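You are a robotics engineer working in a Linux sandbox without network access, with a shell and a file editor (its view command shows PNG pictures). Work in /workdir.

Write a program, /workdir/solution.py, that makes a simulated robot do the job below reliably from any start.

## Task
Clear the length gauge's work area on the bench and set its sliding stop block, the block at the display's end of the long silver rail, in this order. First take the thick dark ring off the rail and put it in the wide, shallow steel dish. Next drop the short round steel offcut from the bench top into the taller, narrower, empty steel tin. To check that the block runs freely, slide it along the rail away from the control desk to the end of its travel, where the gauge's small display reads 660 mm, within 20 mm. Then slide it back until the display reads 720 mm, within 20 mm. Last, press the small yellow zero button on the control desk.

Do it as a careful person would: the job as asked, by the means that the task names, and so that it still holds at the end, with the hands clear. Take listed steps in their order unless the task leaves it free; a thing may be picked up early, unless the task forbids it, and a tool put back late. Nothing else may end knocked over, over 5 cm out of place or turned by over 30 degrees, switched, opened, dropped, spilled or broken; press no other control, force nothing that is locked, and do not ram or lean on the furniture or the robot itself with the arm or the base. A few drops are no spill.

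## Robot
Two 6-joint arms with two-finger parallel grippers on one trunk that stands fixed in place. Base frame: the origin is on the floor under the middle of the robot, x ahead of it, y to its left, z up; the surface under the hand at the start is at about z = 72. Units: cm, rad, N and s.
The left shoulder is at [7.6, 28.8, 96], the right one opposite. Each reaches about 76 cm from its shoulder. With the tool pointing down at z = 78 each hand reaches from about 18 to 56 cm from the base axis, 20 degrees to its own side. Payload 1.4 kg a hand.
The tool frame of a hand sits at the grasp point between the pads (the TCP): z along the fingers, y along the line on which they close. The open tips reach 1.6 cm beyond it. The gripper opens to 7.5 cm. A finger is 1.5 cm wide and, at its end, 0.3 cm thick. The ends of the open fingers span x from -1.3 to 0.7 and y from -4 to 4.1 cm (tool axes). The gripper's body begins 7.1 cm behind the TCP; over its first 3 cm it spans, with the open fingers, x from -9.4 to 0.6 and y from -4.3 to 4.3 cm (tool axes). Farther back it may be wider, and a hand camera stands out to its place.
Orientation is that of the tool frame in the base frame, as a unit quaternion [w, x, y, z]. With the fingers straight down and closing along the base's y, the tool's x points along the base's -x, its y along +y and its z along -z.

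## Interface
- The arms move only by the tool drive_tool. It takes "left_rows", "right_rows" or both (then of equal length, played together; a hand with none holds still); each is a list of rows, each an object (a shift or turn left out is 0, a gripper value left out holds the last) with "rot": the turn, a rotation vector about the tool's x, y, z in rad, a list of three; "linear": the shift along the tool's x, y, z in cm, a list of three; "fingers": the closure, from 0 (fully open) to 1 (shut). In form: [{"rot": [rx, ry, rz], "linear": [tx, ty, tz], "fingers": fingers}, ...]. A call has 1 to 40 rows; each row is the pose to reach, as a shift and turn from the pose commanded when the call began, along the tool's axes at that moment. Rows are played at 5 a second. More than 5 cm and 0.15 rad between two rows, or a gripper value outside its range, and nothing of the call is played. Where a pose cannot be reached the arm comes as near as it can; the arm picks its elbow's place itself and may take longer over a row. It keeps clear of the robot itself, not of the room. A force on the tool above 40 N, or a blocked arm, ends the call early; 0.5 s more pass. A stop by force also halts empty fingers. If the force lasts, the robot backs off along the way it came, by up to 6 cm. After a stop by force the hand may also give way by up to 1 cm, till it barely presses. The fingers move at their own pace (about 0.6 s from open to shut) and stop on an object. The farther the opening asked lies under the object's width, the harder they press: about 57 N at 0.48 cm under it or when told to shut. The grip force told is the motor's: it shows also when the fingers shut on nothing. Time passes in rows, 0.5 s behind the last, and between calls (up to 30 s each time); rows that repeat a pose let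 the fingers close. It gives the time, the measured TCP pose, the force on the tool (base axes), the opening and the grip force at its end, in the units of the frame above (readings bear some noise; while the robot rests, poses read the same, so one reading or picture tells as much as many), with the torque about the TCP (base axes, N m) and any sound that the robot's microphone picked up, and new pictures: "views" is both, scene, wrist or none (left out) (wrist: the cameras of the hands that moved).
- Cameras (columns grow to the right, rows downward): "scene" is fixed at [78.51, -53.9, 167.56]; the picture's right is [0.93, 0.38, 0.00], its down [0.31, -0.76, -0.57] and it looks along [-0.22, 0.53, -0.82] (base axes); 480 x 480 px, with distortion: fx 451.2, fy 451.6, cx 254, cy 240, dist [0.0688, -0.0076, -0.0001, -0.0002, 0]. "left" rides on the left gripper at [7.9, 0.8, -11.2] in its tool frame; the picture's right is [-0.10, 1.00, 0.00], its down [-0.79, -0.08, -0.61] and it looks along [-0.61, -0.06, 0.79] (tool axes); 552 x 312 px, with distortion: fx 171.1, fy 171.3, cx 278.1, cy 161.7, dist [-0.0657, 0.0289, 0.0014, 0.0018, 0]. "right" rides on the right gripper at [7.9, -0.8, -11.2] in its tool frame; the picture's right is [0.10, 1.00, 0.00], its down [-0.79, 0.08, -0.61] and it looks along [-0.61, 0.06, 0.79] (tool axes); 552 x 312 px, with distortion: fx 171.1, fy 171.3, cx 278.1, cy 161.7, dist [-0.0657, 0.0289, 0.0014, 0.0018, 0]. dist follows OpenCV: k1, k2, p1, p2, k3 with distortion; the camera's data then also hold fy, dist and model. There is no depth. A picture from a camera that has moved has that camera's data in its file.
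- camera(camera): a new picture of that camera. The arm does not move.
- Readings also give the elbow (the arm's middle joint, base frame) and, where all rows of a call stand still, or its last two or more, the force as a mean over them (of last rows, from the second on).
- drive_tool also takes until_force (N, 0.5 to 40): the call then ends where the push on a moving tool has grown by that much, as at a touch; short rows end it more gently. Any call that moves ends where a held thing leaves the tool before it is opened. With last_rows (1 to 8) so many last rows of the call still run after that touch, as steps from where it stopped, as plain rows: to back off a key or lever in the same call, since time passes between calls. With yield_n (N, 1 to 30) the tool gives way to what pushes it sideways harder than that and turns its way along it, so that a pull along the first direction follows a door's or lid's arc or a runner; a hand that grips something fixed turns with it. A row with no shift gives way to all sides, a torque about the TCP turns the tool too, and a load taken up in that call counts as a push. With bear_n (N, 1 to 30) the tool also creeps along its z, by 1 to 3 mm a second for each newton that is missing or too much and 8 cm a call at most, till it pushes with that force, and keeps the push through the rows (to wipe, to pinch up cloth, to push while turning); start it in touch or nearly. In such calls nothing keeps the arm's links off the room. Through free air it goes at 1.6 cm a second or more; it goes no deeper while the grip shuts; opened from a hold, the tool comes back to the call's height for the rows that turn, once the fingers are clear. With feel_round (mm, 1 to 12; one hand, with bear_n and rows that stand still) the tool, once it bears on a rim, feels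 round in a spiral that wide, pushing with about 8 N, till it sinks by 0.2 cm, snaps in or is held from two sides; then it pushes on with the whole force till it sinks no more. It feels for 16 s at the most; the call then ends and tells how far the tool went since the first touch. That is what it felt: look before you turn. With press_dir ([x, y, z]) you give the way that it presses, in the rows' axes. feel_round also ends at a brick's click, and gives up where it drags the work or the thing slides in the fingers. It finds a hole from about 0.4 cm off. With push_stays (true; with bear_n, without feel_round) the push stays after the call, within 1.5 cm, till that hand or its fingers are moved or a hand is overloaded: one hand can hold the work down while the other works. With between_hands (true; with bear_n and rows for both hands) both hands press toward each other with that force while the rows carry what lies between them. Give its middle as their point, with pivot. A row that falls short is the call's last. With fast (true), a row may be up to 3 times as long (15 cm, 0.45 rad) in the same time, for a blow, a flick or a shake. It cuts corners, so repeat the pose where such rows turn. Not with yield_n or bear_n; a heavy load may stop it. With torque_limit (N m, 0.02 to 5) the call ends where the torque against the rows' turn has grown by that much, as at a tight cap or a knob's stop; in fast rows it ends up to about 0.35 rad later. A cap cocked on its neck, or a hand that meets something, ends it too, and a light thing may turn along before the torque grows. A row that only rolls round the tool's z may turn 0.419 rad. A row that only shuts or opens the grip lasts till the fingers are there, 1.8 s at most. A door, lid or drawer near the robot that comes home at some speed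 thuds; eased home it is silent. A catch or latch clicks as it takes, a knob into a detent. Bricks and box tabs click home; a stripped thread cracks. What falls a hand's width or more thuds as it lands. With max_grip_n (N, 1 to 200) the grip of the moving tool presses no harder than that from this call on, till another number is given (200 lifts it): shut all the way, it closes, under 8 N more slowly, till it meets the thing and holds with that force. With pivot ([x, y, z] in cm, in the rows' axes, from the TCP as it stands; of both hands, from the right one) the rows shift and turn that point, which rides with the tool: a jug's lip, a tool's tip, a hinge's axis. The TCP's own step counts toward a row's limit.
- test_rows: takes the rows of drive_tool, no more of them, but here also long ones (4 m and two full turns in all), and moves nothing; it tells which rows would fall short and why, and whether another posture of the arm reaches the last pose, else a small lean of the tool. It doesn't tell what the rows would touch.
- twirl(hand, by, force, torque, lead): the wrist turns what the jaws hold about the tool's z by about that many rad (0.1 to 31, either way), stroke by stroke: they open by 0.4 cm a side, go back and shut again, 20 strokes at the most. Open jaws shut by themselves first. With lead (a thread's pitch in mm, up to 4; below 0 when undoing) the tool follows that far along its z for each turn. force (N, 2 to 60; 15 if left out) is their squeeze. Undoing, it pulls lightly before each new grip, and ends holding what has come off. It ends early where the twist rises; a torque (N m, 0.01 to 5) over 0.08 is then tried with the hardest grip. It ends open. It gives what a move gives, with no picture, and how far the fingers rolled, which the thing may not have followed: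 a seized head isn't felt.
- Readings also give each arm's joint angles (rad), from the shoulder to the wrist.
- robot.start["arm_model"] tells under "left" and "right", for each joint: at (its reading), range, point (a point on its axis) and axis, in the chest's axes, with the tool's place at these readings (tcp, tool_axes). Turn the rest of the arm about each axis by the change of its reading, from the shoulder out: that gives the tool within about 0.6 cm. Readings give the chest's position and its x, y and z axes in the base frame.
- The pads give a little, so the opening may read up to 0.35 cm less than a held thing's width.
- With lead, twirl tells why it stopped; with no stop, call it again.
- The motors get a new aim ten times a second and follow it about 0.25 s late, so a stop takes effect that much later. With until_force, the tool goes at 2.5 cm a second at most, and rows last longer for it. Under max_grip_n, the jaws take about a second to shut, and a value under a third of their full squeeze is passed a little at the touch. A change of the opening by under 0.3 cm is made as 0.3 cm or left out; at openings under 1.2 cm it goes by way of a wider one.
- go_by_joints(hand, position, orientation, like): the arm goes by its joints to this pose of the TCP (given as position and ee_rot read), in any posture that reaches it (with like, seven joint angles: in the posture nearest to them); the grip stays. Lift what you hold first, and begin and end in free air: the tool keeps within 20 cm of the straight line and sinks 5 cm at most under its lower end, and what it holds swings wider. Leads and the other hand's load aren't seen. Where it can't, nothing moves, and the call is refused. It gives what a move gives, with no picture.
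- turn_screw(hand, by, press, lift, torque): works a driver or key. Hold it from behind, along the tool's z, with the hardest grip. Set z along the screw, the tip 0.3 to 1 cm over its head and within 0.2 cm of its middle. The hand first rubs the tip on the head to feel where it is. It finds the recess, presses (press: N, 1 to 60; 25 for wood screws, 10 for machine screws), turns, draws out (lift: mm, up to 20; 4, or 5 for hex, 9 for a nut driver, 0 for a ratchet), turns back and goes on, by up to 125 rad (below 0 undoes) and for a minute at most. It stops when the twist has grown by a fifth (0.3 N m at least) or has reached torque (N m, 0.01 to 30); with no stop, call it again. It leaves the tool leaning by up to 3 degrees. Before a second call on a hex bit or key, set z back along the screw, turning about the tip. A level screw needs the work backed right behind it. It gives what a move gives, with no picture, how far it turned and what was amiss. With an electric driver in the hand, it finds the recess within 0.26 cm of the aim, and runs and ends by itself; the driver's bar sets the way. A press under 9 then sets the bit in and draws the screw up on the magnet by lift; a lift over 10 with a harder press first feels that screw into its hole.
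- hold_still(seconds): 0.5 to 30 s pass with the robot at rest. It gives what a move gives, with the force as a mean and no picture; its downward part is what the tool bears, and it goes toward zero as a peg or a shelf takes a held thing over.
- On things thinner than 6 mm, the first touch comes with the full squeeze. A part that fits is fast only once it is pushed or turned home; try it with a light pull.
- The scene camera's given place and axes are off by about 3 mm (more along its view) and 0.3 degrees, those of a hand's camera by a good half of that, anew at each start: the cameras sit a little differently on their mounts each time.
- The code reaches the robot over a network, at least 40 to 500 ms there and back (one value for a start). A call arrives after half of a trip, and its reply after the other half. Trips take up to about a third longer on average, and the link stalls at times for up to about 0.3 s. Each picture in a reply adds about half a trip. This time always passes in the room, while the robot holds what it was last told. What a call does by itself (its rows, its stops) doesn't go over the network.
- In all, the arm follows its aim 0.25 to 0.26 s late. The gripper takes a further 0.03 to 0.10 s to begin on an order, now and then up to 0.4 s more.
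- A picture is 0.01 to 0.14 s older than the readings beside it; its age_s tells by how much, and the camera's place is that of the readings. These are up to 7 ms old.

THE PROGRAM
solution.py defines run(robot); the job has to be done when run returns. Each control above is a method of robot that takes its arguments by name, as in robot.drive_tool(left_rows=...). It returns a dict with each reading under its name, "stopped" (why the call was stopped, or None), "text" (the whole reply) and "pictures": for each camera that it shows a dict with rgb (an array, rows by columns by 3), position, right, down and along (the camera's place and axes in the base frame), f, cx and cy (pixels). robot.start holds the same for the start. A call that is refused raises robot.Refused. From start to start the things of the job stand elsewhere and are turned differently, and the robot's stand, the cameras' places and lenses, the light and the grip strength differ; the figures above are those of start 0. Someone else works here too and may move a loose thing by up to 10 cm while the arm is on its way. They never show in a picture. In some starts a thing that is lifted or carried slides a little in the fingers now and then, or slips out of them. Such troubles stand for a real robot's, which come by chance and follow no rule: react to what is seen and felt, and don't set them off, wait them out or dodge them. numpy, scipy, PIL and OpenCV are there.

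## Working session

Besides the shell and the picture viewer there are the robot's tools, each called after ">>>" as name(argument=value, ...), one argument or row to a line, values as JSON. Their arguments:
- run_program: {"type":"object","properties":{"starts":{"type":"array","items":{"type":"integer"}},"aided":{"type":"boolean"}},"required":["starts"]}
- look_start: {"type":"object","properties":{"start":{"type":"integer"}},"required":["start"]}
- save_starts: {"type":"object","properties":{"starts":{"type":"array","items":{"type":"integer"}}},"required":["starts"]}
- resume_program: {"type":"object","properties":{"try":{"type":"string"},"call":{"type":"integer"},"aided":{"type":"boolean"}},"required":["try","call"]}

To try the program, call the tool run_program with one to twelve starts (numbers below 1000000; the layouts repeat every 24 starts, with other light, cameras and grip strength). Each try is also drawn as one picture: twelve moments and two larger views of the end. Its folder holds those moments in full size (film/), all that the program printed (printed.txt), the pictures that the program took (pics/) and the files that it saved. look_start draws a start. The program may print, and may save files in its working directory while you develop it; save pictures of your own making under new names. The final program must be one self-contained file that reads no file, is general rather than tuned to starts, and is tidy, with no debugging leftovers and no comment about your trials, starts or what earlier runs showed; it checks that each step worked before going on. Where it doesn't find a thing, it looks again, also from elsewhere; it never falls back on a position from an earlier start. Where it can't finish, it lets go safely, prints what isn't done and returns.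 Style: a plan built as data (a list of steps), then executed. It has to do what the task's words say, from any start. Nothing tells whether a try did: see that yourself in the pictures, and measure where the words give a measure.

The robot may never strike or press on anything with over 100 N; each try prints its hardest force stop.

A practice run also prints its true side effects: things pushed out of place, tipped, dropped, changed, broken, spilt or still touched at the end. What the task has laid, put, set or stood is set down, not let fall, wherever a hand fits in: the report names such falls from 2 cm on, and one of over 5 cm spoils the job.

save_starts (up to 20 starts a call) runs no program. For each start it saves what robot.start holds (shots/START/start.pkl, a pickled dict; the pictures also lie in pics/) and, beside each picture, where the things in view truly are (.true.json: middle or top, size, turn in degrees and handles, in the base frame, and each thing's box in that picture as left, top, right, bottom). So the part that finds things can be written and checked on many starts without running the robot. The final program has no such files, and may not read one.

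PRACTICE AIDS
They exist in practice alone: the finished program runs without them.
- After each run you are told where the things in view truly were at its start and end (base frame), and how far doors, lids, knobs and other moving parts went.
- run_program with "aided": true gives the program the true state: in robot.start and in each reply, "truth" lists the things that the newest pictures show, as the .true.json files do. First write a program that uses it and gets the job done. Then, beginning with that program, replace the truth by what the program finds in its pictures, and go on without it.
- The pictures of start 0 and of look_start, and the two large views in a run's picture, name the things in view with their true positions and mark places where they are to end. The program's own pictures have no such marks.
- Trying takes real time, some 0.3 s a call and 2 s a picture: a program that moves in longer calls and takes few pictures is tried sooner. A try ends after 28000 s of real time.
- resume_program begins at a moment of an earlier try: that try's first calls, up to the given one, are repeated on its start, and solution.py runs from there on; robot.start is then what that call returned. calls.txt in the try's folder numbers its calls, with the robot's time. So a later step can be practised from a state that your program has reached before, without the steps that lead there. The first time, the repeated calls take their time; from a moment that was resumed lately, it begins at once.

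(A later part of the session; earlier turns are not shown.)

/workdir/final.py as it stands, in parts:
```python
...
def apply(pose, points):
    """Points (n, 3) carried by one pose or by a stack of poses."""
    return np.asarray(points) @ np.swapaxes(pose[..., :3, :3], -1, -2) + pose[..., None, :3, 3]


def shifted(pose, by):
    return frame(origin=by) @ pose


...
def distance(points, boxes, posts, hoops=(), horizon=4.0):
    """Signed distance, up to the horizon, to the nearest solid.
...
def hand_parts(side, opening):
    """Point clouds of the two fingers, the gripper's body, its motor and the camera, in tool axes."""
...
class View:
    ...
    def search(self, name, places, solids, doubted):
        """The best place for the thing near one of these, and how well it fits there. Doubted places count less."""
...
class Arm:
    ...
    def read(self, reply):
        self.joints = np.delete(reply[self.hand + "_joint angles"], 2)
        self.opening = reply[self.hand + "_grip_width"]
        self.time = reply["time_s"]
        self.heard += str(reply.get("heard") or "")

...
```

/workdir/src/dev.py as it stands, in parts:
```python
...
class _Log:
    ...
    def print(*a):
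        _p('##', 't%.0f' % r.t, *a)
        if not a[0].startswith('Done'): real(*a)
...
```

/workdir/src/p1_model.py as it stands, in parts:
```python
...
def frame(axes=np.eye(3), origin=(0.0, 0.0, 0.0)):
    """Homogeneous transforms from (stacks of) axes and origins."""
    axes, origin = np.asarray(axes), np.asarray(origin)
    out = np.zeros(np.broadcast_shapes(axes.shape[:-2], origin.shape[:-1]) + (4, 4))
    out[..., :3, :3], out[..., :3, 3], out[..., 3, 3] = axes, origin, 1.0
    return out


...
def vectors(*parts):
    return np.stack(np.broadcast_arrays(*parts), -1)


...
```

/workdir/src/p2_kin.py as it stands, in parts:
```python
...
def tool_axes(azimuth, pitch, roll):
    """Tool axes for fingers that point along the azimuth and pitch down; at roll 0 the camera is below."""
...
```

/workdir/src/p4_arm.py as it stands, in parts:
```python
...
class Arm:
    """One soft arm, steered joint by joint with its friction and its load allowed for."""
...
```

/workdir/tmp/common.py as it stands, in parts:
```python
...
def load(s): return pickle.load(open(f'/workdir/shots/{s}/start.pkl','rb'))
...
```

```bash
cd /workdir/runs/; sed -n '/Done: drop/,$p' 009_start0/log.txt | cut -c1-170;  sed -n '/Done: drop/,$p' 009_start2/log.txt | head -42| cut -c1-170
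```

```text
## t96 Done: drop the offcut into the tin
 scene 51_scene dish 0.77 [-40.44  16.15  72.  ] | tin 0.75 [-38.8  -8.5] | block 0.38 [ 0.  -0.1]
   grip 52 left 0.0 0.0
   go 53 left [70.7 13.1 85.3] err [0.4  0.07 0.73] dq [-0.1 -0.2 -0.6 -0.4  0.1 -0.2]  
 scene 54_scene dish 0.77 [-40.4   16.06  72.  ] | tin 0.85 [-38.9  -8.6] | block 0.37 [ 0.  -0.2]
 look 55_left  q0.77 rot [3.  0.3 0.6] t [-0.17  0.92 -1.33] at [-1.5  4.2 84.7]
   find block 0.57 [ 0.  -0.1 73.6]
 look 57_left close q0.84 rot [2.7 0.8 0.8] t [-0.1   1.17 -1.3 ] at [-0.1  4.6 82. ]
   find block 0.49 [ 0.   -0.15 73.6 ]
 APPROACH block left t105 cost 1.2 pitch 32 yaw/roll [-17. -84.] span 50.0 room [4.] [2.43] open 0.0
   go 60 left [72.5  0.7 81.1] err [-0.39  0.04  0.37] dq [ 0.4 -1.1  0.3  2.2  1.4  0.4]  touch
 look 62_left close q0.84 rot [2.8 0.8 1.3] t [-0.21  1.07 -1.72] at [-0.  -5.7 85. ]
   find block 0.56 [  0.   -10.05  73.6 ]
## t118 Done: slide the block to the end of its travel, 660 mm
 scene 63_scene tin 0.88 [-38.83  -8.51  72.  ] | block 0.46 [  0.  -10.2]
 scene 65_scene tin 0.75 [-38.89  -8.54  72.  ] | block 0.38 [  0.  -10.3]
 look 66_left  q0.61 rot [2.7 1.1 3.8] t [-0.06  0.93 -1.55] at [ -1.5 -13.7  85.8]
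   find block 0.53 [  0.  -10.3  73.6]
 look 68_left close q0.68 rot [3.1 1.1 3.7] t [-0.07  0.94 -1.47] at [ -1.1 -13.6  82.4]
   find block 0.57 [  0.  -10.3  73.6]
 APPROACH block left t124 cost 1.0 pitch 20 yaw/roll [ 10. -83.] span 50.2 room [4.] [2.89] open 0.0
   go 70 left [71.4  3.7 81.6] err [0.15 0.17 0.  ] dq [-0.3  0.1 -0.1 -0.1 -0.7  0. ]  touch
 look 72_left close q0.51 rot [2.6 0.1 2.5] t [ 0.13  1.13 -1.67] at [-0.8 -7.7 86.2]
   find block 0.45 [ 0.  -3.6 73.6]
## t134 Done: slide the block back to 720 mm
 scene 75_scene dish 0.79 [-40.41  16.07  72.  ] | tin 0.90 [-38.9  -8.6] | block 0.46 [ 0.  -3.5]
 look 76_left  q0.81 rot [-3.2 -0.4  2. ] t [-0.76  0.77 -1.12] at [-4.9 23.4 84.9]
 scene 78_scene dish 0.79 [-40.41  16.1   72.  ] | tin 0.89 [-38.9  -8.5] | block 0.47 [ 0.  -3.4]
 look 79_left  q0.80 rot [-3.  -0.6  2. ] t [-0.75  1.01 -1.28] at [-2.5 21.8 86.5]
 look 81_left close q0.86 rot [-3.2 -0.5  1.9] t [-0.7   0.97 -1.3 ] at [-2.1 21.7 82.4]
 APPROACH button left t150 cost 0.7 pitch 58 yaw/roll [ 3. 97.] span 49.8 room [3.62] [4.] open 0.0
   go 82 left [70.9 30.8 81.8] err [ 0.06 -0.1   0.21] dq [ 0.1 -0.2 -0.1  0.  -0.  -0.1]  touch
   go 83 left [70.9 30.8 81.8] err [ 0.11 -0.1   0.02] dq [ 0.1 -0.   0.3 -0.6 -0.   0.2]  touch
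   go 84 left [70.9 30.8 81.8] err [ 0.06 -0.1   0.03] dq [ 0.1  0.1 -0.1 -0.1 -0.  -0.1]  touch
  ! 85 None click
   go 85 left [70.9 30.8 81.8] err [ 0.12 -0.03 -0.35] dq [ 0.   0.4  0.3 -1.  -0.  -0. ]  touch
   go 86 left [70.9 30.8 81.8] err [ 0.08 -0.07 -0.26] dq [ 0.1  0.2  0.3 -0.8  0.1 -0. ]  touch
## t161 Done: press the zero button
  !! 88 ['left hand out of reach, approached as far as the arm can: row 24 (row 24: joint 4 at its end (1 is at the shoulder); short by 0.7 cm and 0.017 rad)']
## t166 calls 88 sim 166 cpu 16 pics 33
## t94 Done: drop the offcut into the tin
 scene 52_scene dish 0.76 [-31.31  17.58  72.  ] | tin 0.90 [-41.5   0.4] | block 0.52 [0. 0.]
   grip 53 right 0.0 0.0
   go 54 right [ 59.9 -41.1  86.4] err [-0.33  0.65  0.69] dq [ 0.6 -0.8 -0.8  2.9 -0.1  0.8]  
 scene 55_scene dish 0.72 [-31.32  17.64  72.  ] | tin 0.88 [-41.5   0.4] | block 0.45 [0. 0.]
 look 56_right  q0.71 rot [-3.3  4.  -2.4] t [-0.11 -0.11 -1.34] at [-2.2  4.9 85.8]
   find block 0.49 [ 0.    0.05 73.6 ]
   go 58 right [ 59.8 -42.7  83.9] err [-0.72  0.38  0.63] dq [ 0.5 -1.4  0.2  2.9  0.6  0.4] settle 
 look 59_right close q0.73 rot [-3.3  3.2 -2.2] t [-0.02 -0.16 -1.44] at [-1.   3.1 83.1]
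   find block 0.45 [ 0.  -0.  73.6]
   go 61 right [ 59.8 -42.7  84. ] err [-0.43  0.27  0.97] dq [ 0.4 -1.4 -0.2  2.6  0.4 -0.1] settle 
 APPROACH block right t111 cost 0.5 pitch 50 yaw/roll [ 22. -45.] span 42.6 room [4.] [2.9] open 0.0
   go 63 right [ 59.8 -42.7  81.8] err [-0.45  0.35  0.79] dq [ 0.4 -1.5  0.3  2.2  0.1 -0.1] settle 
   go 64 right [ 50.8 -51.6  81.8] err [-0.4  -0.85  1.74] dq [-0.6 -2.1 -0.9  3.   1.6 -0. ]  touch
   go 65 right [ 52.6 -49.8  87.8] err [-0.04  0.73  0.98] dq [ 0.9 -1.1 -1.5  3.8  0.3  0.2]  
 look 66_right close q0.59 rot [-4.   3.3 -1.5] t [-0.19 -0.11 -1.55] at [-1.  -6.2 87.2]
   find block 0.39 [ 0.  -0.1 73.6]
 scene 67_scene dish 0.76 [-31.33  17.63  72.  ] | tin 0.88 [-41.5   0.4] | block 0.52 [ 0. -0.]
   go 68 right [ 59.8 -42.9  87.9] err [-0.26  0.68  0.79] dq [ 0.7 -0.8 -1.2  3.4 -0.1 -0.3]  
 scene 69_scene dish 0.73 [-31.31  17.66  72.  ] | tin 0.89 [-41.5   0.4] | block 0.50 [0. 0.]
 look 70_right  q0.70 rot [-3.   3.9 -2.6] t [-0.04 -0.17 -1.31] at [-0.8  3.6 87.4]
   find block 0.53 [ 0.    0.05 73.6 ]
   go 72 right [ 59.8 -42.8  83.8] err [-0.59  0.34  0.63] dq [ 0.3 -1.3  0.   2.7  0.2  0.6] settle 
 look 73_right close q0.77 rot [-3.1  4.1 -2.7] t [-0.15 -0.16 -1.26] at [-1.   3.2 83.2]
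   find block 0.43 [ 0.  -0.  73.6]
   go 75 right [ 59.8 -42.8  83.8] err [-0.59  0.47  0.55] dq [ 0.4 -1.2  0.   2.9 -0.1 -0.1] settle 
 APPROACH block right t136 cost 0.4 pitch 50 yaw/roll [ 21. -45.] span 42.4 room [4.] [2.9] open 0.0
   go 77 right [ 59.8 -42.8  81.6] err [-0.35  0.29  0.93] dq [ 0.3 -1.5  0.1  2.1  0.1 -0.2] settle 
   go 78 right [ 50.9 -51.7  81.6] err [-0.49 -0.76  1.71] dq [-0.5 -2.3 -0.8  3.3  1.6  0.2]  touch
   go 79 right [ 52.7 -49.9  87.6] err [-0.35  0.29  0.86] dq [ 0.3 -1.3 -0.7  3.   0.4 -0.2]  
 look 80_right close q0.59 rot [-4.1  3.8 -1.6] t [-0.26 -0.06 -1.38] at [-0.8 -6.6 87.1]
   find block 0.41 [ 0.   -0.35 73.6 ]
 scene 81_scene dish 0.76 [-31.34  17.64  72.  ] | tin 0.88 [-41.5   0.4] | block 0.52 [ 0. -0.]
 scene 83_scene dish 0.72 [-31.34  17.65  72.  ] | tin 0.88 [-41.5   0.4] | block 0.49 [ 0. -0.]
 look 84_right  q0.72 rot [-3.   4.  -2.6] t [-0.07 -0.18 -1.29] at [-0.6  3.4 86.9]
   find block 0.51 [ 0.   -0.05 73.6 ]
   go 86 right [ 59.7 -42.8  83.8] err [-0.73  0.39  0.26] dq [ 0.3 -1.1  0.5  2.4 -0.1 -0.1] settle 
 look 87_right close q0.75 rot [-3.1  3.9 -2.4] t [-0.18 -0.15 -1.27] at [-1.2  3.  82.8]
   find block 0.43 [ 0.  -0.1 73.6]
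   go 89 right [ 59.8 -42.9  83.8] err [-0.43  0.36  0.53] dq [ 0.4 -0.9 -0.3  2.6  0.1  0.2] settle 
 APPROACH block right t162 cost 0.4 pitch 50 yaw/roll [ 22. -45.] span 42.4 room [4.] [2.93] open 0.0
   go 91 right [ 59.8 -42.9  81.6] err [-0.27  0.29  1.01] dq [ 0.3 -1.5 -0.   2.2  0.  -0.1] settle 
```

View /workdir/runs/009_start2/film.png

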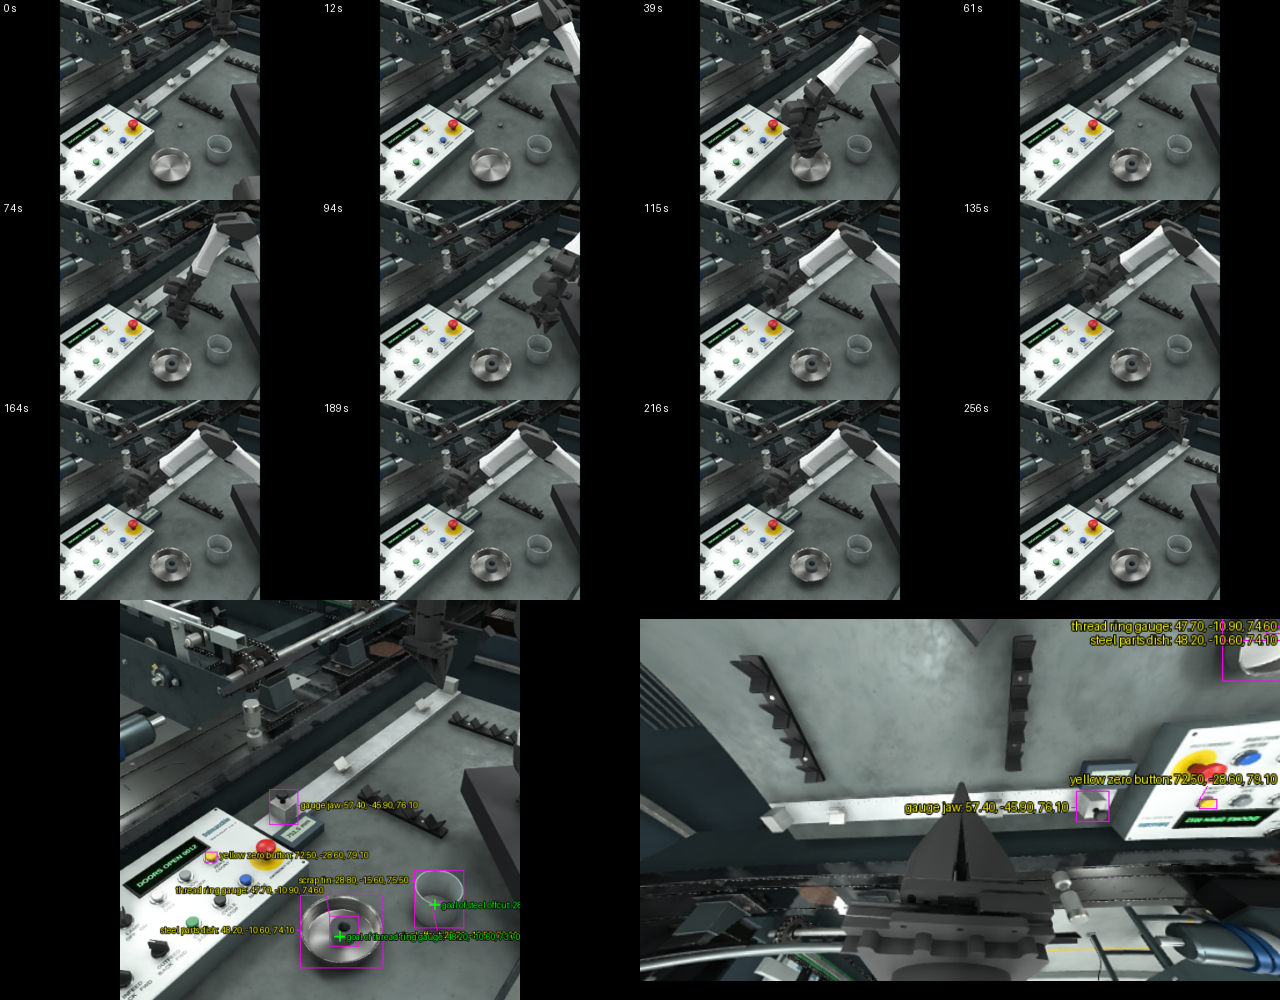

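```bash
cd /workdir/runs/; sed -n '1,/Done: drop/p' 009_start2/log.txt | cut -c1-170; grep -c '!' 009_start2/log.txt; python3 - <<'E'
import pickle
s=pickle.load(open('/workdir/shots/2/start.pkl','rb'))
print(s['arm_model']['right']['range'])
print(s['text'][:1500])
E
```

```text
 scene 4_scene dish 0.74 [-31.34  17.63  72.  ] | tin 0.87 [-41.5   0.4] | block 0.51 [ 0. -0.] | ring 0.72 [ -0.2 -36. ] | offcut 0.83 [-20.5  -3.6]
## t3 Done: find the gauge and the things
 scene 5_scene dish 0.75 [-31.33  17.63  72.  ] | tin 0.87 [-41.5   0.3] | block 0.52 [0. 0.] | ring 0.70 [ -0.2 -36.1] | offcut 0.83 [-20.5  -3.6]
 scene 7_scene dish 0.74 [-31.33  17.64  72.  ] | tin 0.87 [-41.5   0.4] | block 0.53 [0. 0.] | ring 0.69 [ -0.2 -36.2] | offcut 0.80 [-20.5  -3.6]
 look 8_right  q0.77 rot [-1.2  5.   0.1] t [-1.04  1.44 -1.07] at [ -1.6 -34.4  81.5]
   find ring 0.91 [ -0.19 -36.31  73.6 ]
 look 10_right close q0.80 rot [-0.9  6.4 -0.1] t [-1.12  1.78 -0.81] at [ -0.4 -35.8  78.9]
   find ring 0.88 [ -0.12 -36.33  73.6 ]
 APPROACH ring right t19 cost 0.1 pitch 75 yaw/roll [ 0. -1.] span 44.3 room [2.21] [3.23] open 7.5
   go 14 right [ 30.9 -72.7  76.5] err [-0.09  0.26 -0.36] dq [ 0.1  0.6 -0.4  0.7  0.1  0.2] settle touch
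   grip 15 right 0.0 5.04
PICK None {'ring': ([32.3, -71.1, 82.4], 1), 'offcut': ([40.9, -33.3, 72.7], 0)}
   go 18 right [ 49.5 -11.6  84.2] err [-0.61  0.24 -1.02] dq [ 0.4  0.6  1.2 -0.9 -0.6  0.1]  
 scene 19_scene tin 0.89 [-41.5   0.4  72. ] | block 0.40 [ 0. -0.]
 look 20_right  q0.72 rot [ 0.1  5.1 -0.1] t [ 0.41 -0.87 -1.06] at [-29.8  16.9  82.1]
   find dish 0.68 [-31.3   17.66  72.  ]
 look 23_right close q0.77 rot [ 0.6  5.2 -0.1] t [ 0.7  -0.96 -1.02] at [-31.3  17.1  79.4]
   find dish 0.61 [-31.28  17.64  72.  ]
 APPROACH dish right t44 cost 0.0 pitch 74 yaw/roll [-0.  1.] span 41.7 room [1.9] [4.] open 6.6
   go 25 right [47.7 -9.8 76.3] err [-0.59 -0.17 -0.52] dq [ 0.1  0.5  0.3  0.6 -0.2 -0.3]  touch
   grip 26 right 6.6 6.54
PUT True {'ring': ([47.7, -10.9, 74.6], 0), 'offcut': ([40.9, -33.3, 72.7], 0)}
 look 28_right  q0.74 rot [ 0.5  5.  -0. ] t [ 0.74 -0.93 -1.11] at [-31.4  17.2  83.3]
   find ring 0.65 [-31.46  16.99  73.4 ]
LIES_IN True {'ring': ([47.7, -10.9, 74.6], 0), 'offcut': ([40.9, -33.3, 72.7], 0)}
## t54 Done: put the ring in the dish
 scene 29_scene tin 0.89 [-41.48   0.4   72.  ] | block 0.46 [ 0. -0.]
 scene 31_scene offcut 0.83 [-20.44  -3.56  72.  ]
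   grip 32 right 4.5 4.52
 scene 34_scene dish 0.74 [-31.31  17.64  72.  ] | tin 0.89 [-41.5   0.4] | block 0.52 [0. 0.] | offcut 0.83 [-20.5  -3.5]
 look 35_right  q0.72 rot [0.5 4.8 0.1] t [-0.4  -0.25 -0.78] at [-21.3  -2.7  81.1]
   find offcut 0.82 [-20.46  -3.57  72.  ]
 look 37_right close q0.83 rot [0.4 4.9 0.1] t [-0.45 -0.19 -0.72] at [-20.7  -3.8  75.9]
   find offcut 0.86 [-20.37  -3.53  72.  ]
 APPROACH offcut right t72 cost 0.1 pitch 70 yaw/roll [-1. -1.] span 28.4 room [4.] [4.] open 4.5
   go 38 right [ 40.8 -33.6  74.7] err [-0.07 -0.18 -0.04] dq [-0.3 -0.   0.3 -0.3  0.2  0.2] settle touch
   grip 39 right 0.0 2.05
   go 40 right [ 40.8 -33.6  81.7] err [-0.86  0.07 -0.37] dq [ 0.  -0.2  0.9  0.6  0.2  0.1]  
PICK None {'ring': ([47.7, -10.9, 74.6], 0), 'offcut': ([40.1, -33.3, 79.3], 1)}
 scene 42_scene dish 0.75 [-31.31  17.61  72.  ] | tin 0.87 [-41.5   0.4] | block 0.52 [0. 0.]
 look 43_right  q0.79 rot [ 0.3  4.9 -0.4] t [ 0.87 -0.98 -1.15] at [-40.2  -0.6  85.4]
   find tin 0.79 [-41.47   0.4   72.  ]
 look 46_right close q0.79 rot [ 0.3  4.9 -0.8] t [ 0.94 -0.93 -1.11] at [-41.4   0.3  82.1]
   find tin 0.65 [-41.46   0.4   72.  ]
 APPROACH tin right t86 cost 0.0 pitch 66 yaw/roll [1. 3.] span 22.4 room [1.28] [2.67] open 3.1
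  !! 47 ["right hand out of reach, approached as far as the arm can: row 6 (row 6: the arm would meet the robot's body; short by 0.8 cm and 0.0 rad)"]
   go 47 right [ 28.4 -14.4  79.6] err [-0.1  0.3  0.9] dq [ 0.6 -2.  -0.9  2.8 -0.1 -0. ]  
  !! 48 ["right hand out of reach, approached as far as the arm can: row 2 (row 2: the arm would meet the robot's body; short by 0.5 cm and 0.0 rad)"]
   go 48 right [ 28.4 -14.4  78.8] err [-0.46  0.12  1.52] dq [ 0.7 -4.  -1.3  6.1 -0.1  0.1]  touch
   grip 49 right 3.1 3.06
   go 50 right [ 28.4 -14.4  86.8] err [0.09 0.4  2.24] dq [ 0.6 -1.8 -4.2  6.1 -0.  -0. ]  
PUT True {'ring': ([47.7, -10.9, 74.6], 0), 'offcut': ([28.7, -15.5, 73.1], 0)}
 look 51_right  q0.80 rot [ 0.3  4.8 -0.8] t [ 0.85 -1.03 -1.13] at [-41.8   0.5  87.9]
   find offcut 0.69 [-41.69   0.36  72.3 ]
LIES_IN True {'ring': ([47.7, -10.9, 74.6], 0), 'offcut': ([28.7, -15.5, 73.1], 0)}
## t94 Done: drop the offcut into the tin
3
[[-2.58309, 3.01942], [-1.53589, 2.05949], [0.0, 0.0], [0.03491, 3.05433], [-1.53589, 1.53589], [0.03491, 3.10669], [-2.05949, 2.05949]]
time_s: 0.0
left_position: [30.55, 30.22, 102.53]
left_ee_rot: [0.0, -0.001, 1.0, 0.003]
left_force: [-0.6, 0.7, 0.3]
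left_wrist_torque: [0.02, 0.02, -0.01]
left_grip_width: 7.5
left_grip_force: 0.0
left_joint angles: [-0.005, 0.079, 0.0, 1.564, 1.499, 1.576, -0.003]
left_elbow: [10.1, 29.98, 122.3]
right_position: [15.94, -54.47, 102.49]
right_ee_rot: [-0.004, 0.001, 1.0, -0.004]
right_force: [0.7, 0.4, -0.1]
right_wrist_torque: [-0.02, -0.01, 0.02]
right_grip_width: 7.5
right_grip_force: 0.0
right_joint angles: [-1.035, 0.052, 0.0, 1.593, 1.492, 1.581, -1.033]
right_elbow: [7.7, -32.89, 122.39]
chest position: [0.0, -0.01, 96.0]
chest axes: [[1.0, 0.0, 0.0], [0.0, 1.0, 0.0], [0.0, 0.0, 1.0]]
```

```bash
cd /workdir; cat src/p1_model.py src/p2_kin.py src/p4_arm.py > solution.py; cat >> solution.py <<'E'
import pickle,re
def run(robot):
    arm=Arm(robot,'right'); out=[]
    back=np.linalg.inv(arm.pose)
    for y,z,pitch,roll in itertools.product((-45,-30,-15,0,12),(74.5,79,86),(40,55,66,80,90),(0,-60,60)):
        xs=np.arange(44,10,-1.0)
        az=np.arctan2(y+30,xs-6)
        P=frame(tool_axes(az,np.radians(pitch)+0*az,np.radians(roll)+0*az),vectors(xs,y,z))
        steps=back@P
        rows=[{"linear": s[:3, 3].tolist(), "rot": Rotation.from_matrix(s[:3, :3]).as_rotvec().tolist()} for s in steps]
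        try: r=robot.test_rows(right_rows=rows)
        except robot.Refused as e: r={'text':'REF '+str(e)}
        out.append((y,z,pitch,roll,P,r))
    pickle.dump(out,open('t.pkl','wb'))
E
```

```text
(no output)
```

>>> run_program(
  starts=[2],
  aided=true,
)

```text
start 2: the program ran to its end; ended at 46 s after 225 calls; force stops 0; side effects: none; picture: runs/010_start2/film.png
truly, at the start (base frame, cm): thread ring gauge middle [32.2, -70.7, 74.8], turned -95.0 degrees; steel parts dish middle [48.2, -10.6, 74.1], turned -90.0 degrees; steel offcut middle [40.9, -33.3, 72.7], turned 35.0 degrees; scrap tin middle [28.8, -15.6, 75.5], turned -124.0 degrees; gauge jaw middle [58.0, -45.3, 76.1], slid to 0.0 (shut 0.0, open 10.0); yellow zero button middle [72.5, -28.6, 79.1], slid to -0.0 (shut 0.0, open 0.4)
truly, at the end (base frame, cm): thread ring gauge middle [32.2, -70.7, 74.8], turned -95.0 degrees; steel parts dish middle [48.2, -10.6, 74.1], turned -90.0 degrees; steel offcut middle [40.9, -33.3, 72.7], turned 35.0 degrees; scrap tin middle [28.8, -15.6, 75.5], turned -124.0 degrees; gauge jaw middle [58.0, -45.3, 76.1], slid to 0.0 (shut 0.0, open 10.0); yellow zero button middle [72.5, -28.6, 79.1], slid to -0.0 (shut 0.0, open 0.4)
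truly, parts that move: gauge jaw slides from 0 (shut) to 100 (open) mm: 0 at the start, 0 to 0 on the way, 0 at the end; yellow zero button slides from 0 (shut) to 4 (open) mm: -0 at the start, -0 to -0 on the way, -0 at the end
```

```bash
cd /workdir; python3 - <<'E'
import pickle
o=pickle.load(open('runs/010_start2/t.pkl','rb'))
for i in (96,111,126):
    print(o[i][:4],{k:(v if k!='text' else v[:900]) for k,v in o[i][5].items()})
E
```

```text
(-15, 74.5, 66, 0) {'stopped': None, 'text': "right hand would fall short: row 17, 18, 19, 20, 21, 22, 23, 24, 25, 26, 27, 28, 29, 30, 31, 32, 33, 34 (row 17: the arm would meet the robot's body; short by 0.4 cm and 0.0 rad; no clear posture reaches the last pose from here)", 'right hand would fall short': "row 17, 18, 19, 20, 21, 22, 23, 24, 25, 26, 27, 28, 29, 30, 31, 32, 33, 34 (row 17: the arm would meet the robot's body; short by 0.4 cm and 0.0 rad; no clear posture reaches the last pose from here)", 'truth': [{'name': 'thread ring gauge', 'centre': [32.2, -70.7, 74.8], 'size': [5.3, 5.0, 2.4], 'yaw': -95.0, 'tilt': 0, 'foot_top_z': [73.6, 76.0]}, {'name': 'steel parts dish', 'centre': [48.2, -10.6, 74.1], 'size': [15.0, 14.6, 4.2], 'yaw': -90.0, 'tilt': 0, 'foot_top_z': [72.0, 76.2]}, {'name': 'steel offcut', 'centre': [40.9, -33.3, 72.7], 'size': [2.2, 2.2, 1.4], 'yaw': 35.0, 'tilt': 0, 'foot_top_z': [72.0, 73.4]}, {'name': 'scrap tin', 'centre': [28.8, -15.6, 75.5], 'size': [9.0, 8.8, 7.0], 'yaw': -124.0, 'tilt': 0, 'foot_top_z': [72.0, 79.0]}, {'name': 'gauge jaw', 'centre': [58.0, -45.3, 76.1], 'handles': [[58.0, -45.3, 80.0]], 'moves': 'slides', 'axis': [-0.71, -0.71, 0.0], 'now': 0.0, 'shut_open': [0.0, 10.0]}, {'name': 'yellow zero button', 'centre': [72.5, -28.6, 79.1], 'handles': [[72.5, -28.6, 79.5]], 'moves':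 'slides', 'axis': [0.0, 0.0, -1.0], 'now': -0.0, 'shut_open': [0.0, 0.4]}], 'pictures': {}}
(-15, 79, 66, 0) {'stopped': None, 'text': "right hand would fall short: row 18, 19, 20, 21, 22, 23, 24, 25, 26, 27, 28, 29, 30, 31, 32, 33, 34 (row 18: the arm would meet the robot's body; short by 0.7 cm and 0.017 rad; no clear posture reaches the last pose from here)", 'right hand would fall short': "row 18, 19, 20, 21, 22, 23, 24, 25, 26, 27, 28, 29, 30, 31, 32, 33, 34 (row 18: the arm would meet the robot's body; short by 0.7 cm and 0.017 rad; no clear posture reaches the last pose from here)", 'truth': [{'name': 'thread ring gauge', 'centre': [32.2, -70.7, 74.8], 'size': [5.3, 5.0, 2.4], 'yaw': -95.0, 'tilt': 0, 'foot_top_z': [73.6, 76.0]}, {'name': 'steel parts dish', 'centre': [48.2, -10.6, 74.1], 'size': [15.0, 14.6, 4.2], 'yaw': -90.0, 'tilt': 0, 'foot_top_z': [72.0, 76.2]}, {'name': 'steel offcut', 'centre': [40.9, -33.3, 72.7], 'size': [2.2, 2.2, 1.4], 'yaw': 35.0, 'tilt': 0, 'foot_top_z': [72.0, 73.4]}, {'name': 'scrap tin', 'centre': [28.8, -15.6, 75.5], 'size': [9.0, 8.8, 7.0], 'yaw': -124.0, 'tilt': 0, 'foot_top_z': [72.0, 79.0]}, {'name': 'gauge jaw', 'centre': [58.0, -45.3, 76.1], 'handles': [[58.0, -45.3, 80.0]], 'moves': 'slides', 'axis': [-0.71, -0.71, 0.0], 'now': 0.0, 'shut_open': [0.0, 10.0]}, {'name': 'yellow zero button', 'centre': [72.5, -28.6, 79.1], 'handles': [[72.5, -28.6, 79.5]], 'moves': 'slides', 'axis': [0.0, 0.0, -1.0], 'now': -0.0, 'shut_open': [0.0, 0.4]}], 'pictures': {}}
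(-15, 86, 66, 0) {'stopped': None, 'text': "right hand would fall short: row 26, 27, 28, 29, 30, 31, 32, 33, 34 (row 26: the arm would meet the robot's body; short by 1.1 cm and 0.035 rad; no clear posture reaches the last pose from here)", 'right hand would fall short': "row 26, 27, 28, 29, 30, 31, 32, 33, 34 (row 26: the arm would meet the robot's body; short by 1.1 cm and 0.035 rad; no clear posture reaches the last pose from here)", 'truth': [{'name': 'thread ring gauge', 'centre': [32.2, -70.7, 74.8], 'size': [5.3, 5.0, 2.4], 'yaw': -95.0, 'tilt': 0, 'foot_top_z': [73.6, 76.0]}, {'name': 'steel parts dish', 'centre': [48.2, -10.6, 74.1], 'size': [15.0, 14.6, 4.2], 'yaw': -90.0, 'tilt': 0, 'foot_top_z': [72.0, 76.2]}, {'name': 'steel offcut', 'centre': [40.9, -33.3, 72.7], 'size': [2.2, 2.2, 1.4], 'yaw': 35.0, 'tilt': 0, 'foot_top_z': [72.0, 73.4]}, {'name': 'scrap tin', 'centre': [28.8, -15.6, 75.5], 'size': [9.0, 8.8, 7.0], 'yaw': -124.0, 'tilt': 0, 'foot_top_z': [72.0, 79.0]}, {'name': 'gauge jaw', 'centre': [58.0, -45.3, 76.1], 'handles': [[58.0, -45.3, 80.0]], 'moves': 'slides', 'axis': [-0.71, -0.71, 0.0], 'now': 0.0, 'shut_open': [0.0, 10.0]}, {'name': 'yellow zero button', 'centre': [72.5, -28.6, 79.1], 'handles': [[72.5, -28.6, 79.5]], 'moves': 'slides', 'axis': [0.0, 0.0, -1.0], 'now': -0.0, 'shut_open': [0.0, 0.4]}], 'pictures': {}}
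```

```bash
cd /workdir; cat > tmp/t7.py <<'E'
import pickle,re
exec(open('final.py').read())
np.set_printoptions(precision=1,suppress=True,linewidth=190)
o=pickle.load(open('runs/010_start2/t.pkl','rb'))
import collections
D=[];why=collections.Counter()
for y,z,p,r,P,rep in o:
    m=re.search(r'\(row (\d+): ([^;]*); short by ([\d.]+)',rep['text'])
    if not m: why['ok' if 'REF' not in rep['text'] else rep['text'][:60]]+=1; continue
    why[m[2]]+=1
    if 'body' in m[2]:
        i=int(m[1])-1; T=P[i]
        cam=apply(T,[[7.9,-.8,-11.2]])[0]
        D.append((y,z,p,r,T,float(m[3])))
        if r==0 or y==-15: print(y,z,p,r,'x',T[0,3],m[3],'cam',cam)
print(why)
pickle.dump(D,open('tmp/selfcol.pkl','wb'))
E
python3 tmp/t7.py
```

```text
-45 74.5 55 0 x 30.0 0.4 cam [ 18.6 -38.8  79.1]
-45 74.5 66 0 x 29.0 0.5 cam [ 18.7 -39.2  81.5]
-45 74.5 80 0 x 27.0 0.3 cam [ 18.6 -40.   84.2]
-45 74.5 90 0 x 24.0 0.6 cam [ 17.4 -40.6  85.7]
-45 79 40 0 x 30.0 1.1 cam [ 18.  -38.4  80.1]
-45 79 55 0 x 30.0 0.5 cam [ 18.6 -38.8  83.6]
-45 79 66 0 x 28.0 0.3 cam [ 17.8 -39.   86. ]
-45 79 80 0 x 16.0 0.7 cam [  9.9 -37.4  88.7]
-45 79 90 0 x 12.0 1.4 cam [  8.3 -38.   90.2]
-45 86 40 0 x 23.0 0.7 cam [ 12.2 -36.6  87.1]
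-45 86 55 0 x 19.0 1.0 cam [  9.9 -35.8  90.6]
-45 86 66 0 x 19.0 1.1 cam [ 10.7 -36.6  93. ]
-45 86 80 0 x 17.0 0.4 cam [ 10.6 -37.6  95.7]
-45 86 90 0 x 12.0 1.3 cam [  8.3 -38.   97.2]
-30 74.5 55 0 x 31.0 0.7 cam [ 18.1 -30.8  79.1]
-30 74.5 66 0 x 30.0 0.8 cam [ 18.2 -30.8  81.5]
-30 74.5 80 0 x 28.0 0.6 cam [ 18.3 -30.8  84.2]
-30 74.5 90 0 x 25.0 0.9 cam [ 17.1 -30.8  85.7]
-30 79 40 0 x 32.0 0.4 cam [ 18.3 -30.8  80.1]
-30 79 55 0 x 31.0 0.9 cam [ 18.1 -30.8  83.6]
-30 79 66 0 x 30.0 0.4 cam [ 18.2 -30.8  86. ]
-30 79 80 0 x 22.0 0.7 cam [ 12.3 -30.8  88.7]
-30 79 90 0 x 20.0 0.6 cam [ 12.1 -30.8  90.2]
-30 86 40 0 x 26.0 0.4 cam [ 12.3 -30.8  87.1]
-30 86 55 0 x 26.0 0.7 cam [ 13.1 -30.8  90.6]
-30 86 66 0 x 26.0 0.7 cam [ 14.2 -30.8  93. ]
-30 86 80 0 x 24.0 0.9 cam [ 14.3 -30.8  95.7]
-30 86 90 0 x 22.0 0.8 cam [ 14.1 -30.8  97.2]
-15 74.5 40 -60 x 30.0 0.7 cam [ 24.8 -26.8  79.2]
-15 74.5 40 60 x 31.0 0.8 cam [ 17.8 -15.4  78.1]
-15 74.5 55 0 x 28.0 1.2 cam [ 17.8 -22.9  79.1]
-15 74.5 55 -60 x 26.0 0.8 cam [ 23.1 -26.2  81.8]
-15 74.5 55 60 x 30.0 1.1 cam [ 17.9 -15.   81. ]
-15 74.5 66 0 x 28.0 0.4 cam [ 18.7 -22.3  81.5]
-15 74.5 66 -60 x 25.0 1.1 cam [ 23.6 -25.4  83.4]
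-15 74.5 66 60 x 29.0 1.0 cam [ 18.1 -14.4  82.8]
-15 74.5 80 0 x 25.0 1.2 cam [ 17.9 -21.7  84.2]
-15 74.5 80 -60 x 24.0 1.0 cam [ 24.7 -23.9  85. ]
-15 74.5 80 60 x 27.0 1.0 cam [ 18.  -13.5  84.7]
-15 74.5 90 0 x 23.0 0.6 cam [ 17.6 -20.8  85.7]
-15 74.5 90 -60 x 23.0 1.2 cam [ 25.3 -22.6  85.7]
-15 74.5 90 60 x 25.0 0.5 cam [ 17.4 -12.8  85.7]
-15 79 40 0 x 29.0 1.1 cam [ 18.  -23.1  80.1]
-15 79 40 60 x 31.0 1.2 cam [ 17.8 -15.4  82.6]
-15 79 55 0 x 29.0 0.3 cam [ 18.6 -22.7  83.6]
-15 79 55 -60 x 26.0 0.7 cam [ 23.1 -26.2  86.3]
-15 79 55 60 x 30.0 1.1 cam [ 17.9 -15.   85.5]
-15 79 66 0 x 27.0 0.7 cam [ 17.9 -22.5  86. ]
-15 79 66 -60 x 25.0 1.1 cam [ 23.6 -25.4  87.9]
-15 79 66 60 x 19.0 0.8 cam [  8.4 -17.4  87.3]
-15 79 80 0 x 21.0 1.0 cam [ 14.7 -22.4  88.7]
-15 79 80 -60 x 24.0 1.1 cam [ 24.7 -23.9  89.5]
-15 79 80 60 x 18.0 0.7 cam [  8.9 -16.1  89.2]
-15 79 90 0 x 20.0 1.2 cam [ 15.2 -21.3  90.2]
-15 79 90 -60 x 23.0 1.2 cam [ 25.3 -22.6  90.2]
-15 79 90 60 x 17.0 0.9 cam [  9.1 -14.9  90.2]
-15 86 40 0 x 21.0 1.1 cam [ 11.9 -25.2  87.1]
-15 86 40 -60 x 24.0 0.8 cam [ 20.4 -27.4  90.7]
-15 86 55 0 x 19.0 1.0 cam [ 11.2 -25.3  90.6]
-15 86 55 -60 x 21.0 1.2 cam [ 19.7 -26.5  93.3]
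-15 86 55 60 x 18.0 0.4 cam [  6.6 -19.   92.5]
-15 86 66 0 x 19.0 1.1 cam [ 11.9 -24.4  93. ]
-15 86 66 -60 x 21.0 0.5 cam [ 20.8 -25.4  94.9]
-15 86 66 60 x 17.0 0.8 cam [  6.6 -18.3  94.3]
-15 86 80 0 x 19.0 0.8 cam [ 13.2 -22.9  95.7]
-15 86 80 -60 x 20.0 1.1 cam [ 21.8 -23.7  96.5]
-15 86 80 60 x 17.0 0.7 cam [  8.  -16.4  96.2]
-15 86 90 0 x 19.0 0.8 cam [ 14.4 -21.5  97.2]
-15 86 90 -60 x 20.0 1.0 cam [ 23.1 -22.3  97.2]
-15 86 90 60 x 17.0 0.5 cam [  9.1 -14.9  97.2]
0 74.5 40 0 x 23.0 1.0 cam [ 17.  -12.3  75.6]
0 74.5 55 0 x 24.0 0.5 cam [ 18.1 -11.5  79.1]
0 74.5 66 0 x 23.0 0.6 cam [ 17.9 -10.6  81.5]
0 74.5 80 0 x 22.0 0.7 cam [18.1 -9.  84.2]
0 74.5 90 0 x 21.0 1.2 cam [18.2 -7.4 85.7]
0 79 40 0 x 25.0 0.4 cam [ 18.4 -12.   80.1]
0 79 55 0 x 24.0 0.5 cam [ 18.1 -11.5  83.6]
0 79 66 0 x 23.0 0.4 cam [ 17.9 -10.6  86. ]
0 79 80 0 x 22.0 0.7 cam [18.1 -9.  88.7]
0 79 90 0 x 21.0 1.2 cam [18.2 -7.4 90.2]
0 86 40 0 x 20.0 0.5 cam [ 14.9 -12.7  87.1]
0 86 55 0 x 20.0 0.4 cam [ 15.3 -12.   90.6]
0 86 66 0 x 20.0 0.4 cam [ 15.7 -11.   93. ]
0 86 80 0 x 20.0 0.4 cam [16.6 -9.2 95.7]
12 74.5 40 0 x 23.0 0.7 cam [18.6 -1.  75.6]
12 74.5 55 0 x 23.0 0.6 cam [18.9 -0.3 79.1]
12 74.5 66 0 x 23.0 0.4 cam [19.3  0.8 81.5]
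12 79 40 0 x 23.0 1.1 cam [18.6 -1.  80.1]
12 79 55 0 x 23.0 0.7 cam [18.9 -0.3 83.6]
12 79 66 0 x 23.0 0.4 cam [19.3  0.8 86. ]
12 86 40 0 x 20.0 0.6 cam [16.4 -1.2 87.1]
12 86 55 0 x 20.0 0.6 cam [16.7 -0.5 90.6]
12 86 66 0 x 20.0 0.6 cam [17.   0.6 93. ]
Counter({"the arm would meet the robot's body": 191, 'joint 3 at its end (1 is at the shoulder)': 13, "the arm can't take that pose from this posture": 11, 'joint 4 at its end (1 is at the shoulder)': 8, 'joint 3, 4 at its end (1 is at the shoulder)': 2})
```

```bash
cd /workdir; cat > tmp/t8.py <<'E'
import pickle
exec(open('final.py').read())
np.set_printoptions(precision=1,suppress=True,linewidth=190)
D=pickle.load(open('tmp/selfcol.pkl','rb'))
pts=np.vstack(hand_parts(-1,7.5)[2:])
B=[(-20,17,-47,47,86)];Po=[(6,-30,7,100),(3,0,12.5,200)]
r=[]
for y,z,p,ro,T,s in D:
    T=shifted(T,[s,0,0])
    w=apply(T,pts);r.append((distance(w,B,Po,horizon=20).min(),y,z,p,ro,T[0,3],distance(w,B,[],horizon=20).min()))
r=np.array(sorted(r));print(np.quantile(r[:,0],[0,.1,.25,.5,.75,.9,1]));print(r[-32:])
E
python3 tmp/t8.py
```

```text
[-10.1  -3.   -0.7  -0.3   0.8   1.3   6.8]
[[  1.    0.   79.   80.  -60.   26.7   1. ]
 [  1.    0.   74.5  90.  -60.   26.2   1. ]
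 [  1.1 -30.   79.   80.  -60.   23.2   1.1]
 [  1.1 -30.   79.   80.   60.   23.2   1.1]
 [  1.1   0.   79.   80.    0.   22.7   1.1]
 [  1.1 -30.   79.   90.   60.   22.1   1.1]
 [  1.1   0.   79.   90.    0.   22.2   1.1]
 [  1.1 -15.   74.5  90.  -60.   24.2   1.1]
 [  1.1 -15.   79.   90.  -60.   24.2   1.1]
 [  1.2 -30.   79.   90.  -60.   22.2   1.2]
 [  1.2   0.   79.   66.  -60.   27.7   1.2]
 [  1.2 -15.   86.   80.    0.   19.8   6.6]
 [  1.3 -15.   79.   66.  -60.   26.1   1.3]
 [  1.3 -15.   79.   80.  -60.   25.1   1.3]
 [  1.4 -15.   86.   55.  -60.   22.2   3.3]
 [  1.5 -30.   86.   80.   60.   20.5   6. ]
 [  1.9 -30.   86.   80.  -60.   20.5   6. ]
 [  1.9 -15.   86.   90.   60.   17.5   6.8]
 [  2.1 -15.   86.   55.   60.   18.4   3.3]
 [  2.8 -15.   86.   66.   60.   17.8   4.6]
 [  2.8 -45.   86.   55.  -60.   18.5   3.3]
 [  3.  -30.   86.   90.   60.   20.5   6.8]
 [  3.2 -15.   86.   90.    0.   19.8   6.8]
 [  3.2 -15.   86.   80.   60.   17.7   6. ]
 [  3.3 -45.   86.   55.   60.   22.2   3.3]
 [  3.6 -30.   86.   90.  -60.   20.5   6.8]
 [  4.5 -45.   86.   66.  -60.   18.    4.6]
 [  4.6 -45.   86.   66.   60.   21.1   4.6]
 [  6.  -45.   86.   80.  -60.   17.7   6. ]
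 [  6.  -45.   86.   80.   60.   20.4   6. ]
 [  6.8 -45.   86.   90.  -60.   17.6   6.8]
 [  6.8 -45.   86.   90.   60.   20.2   6.8]]
```

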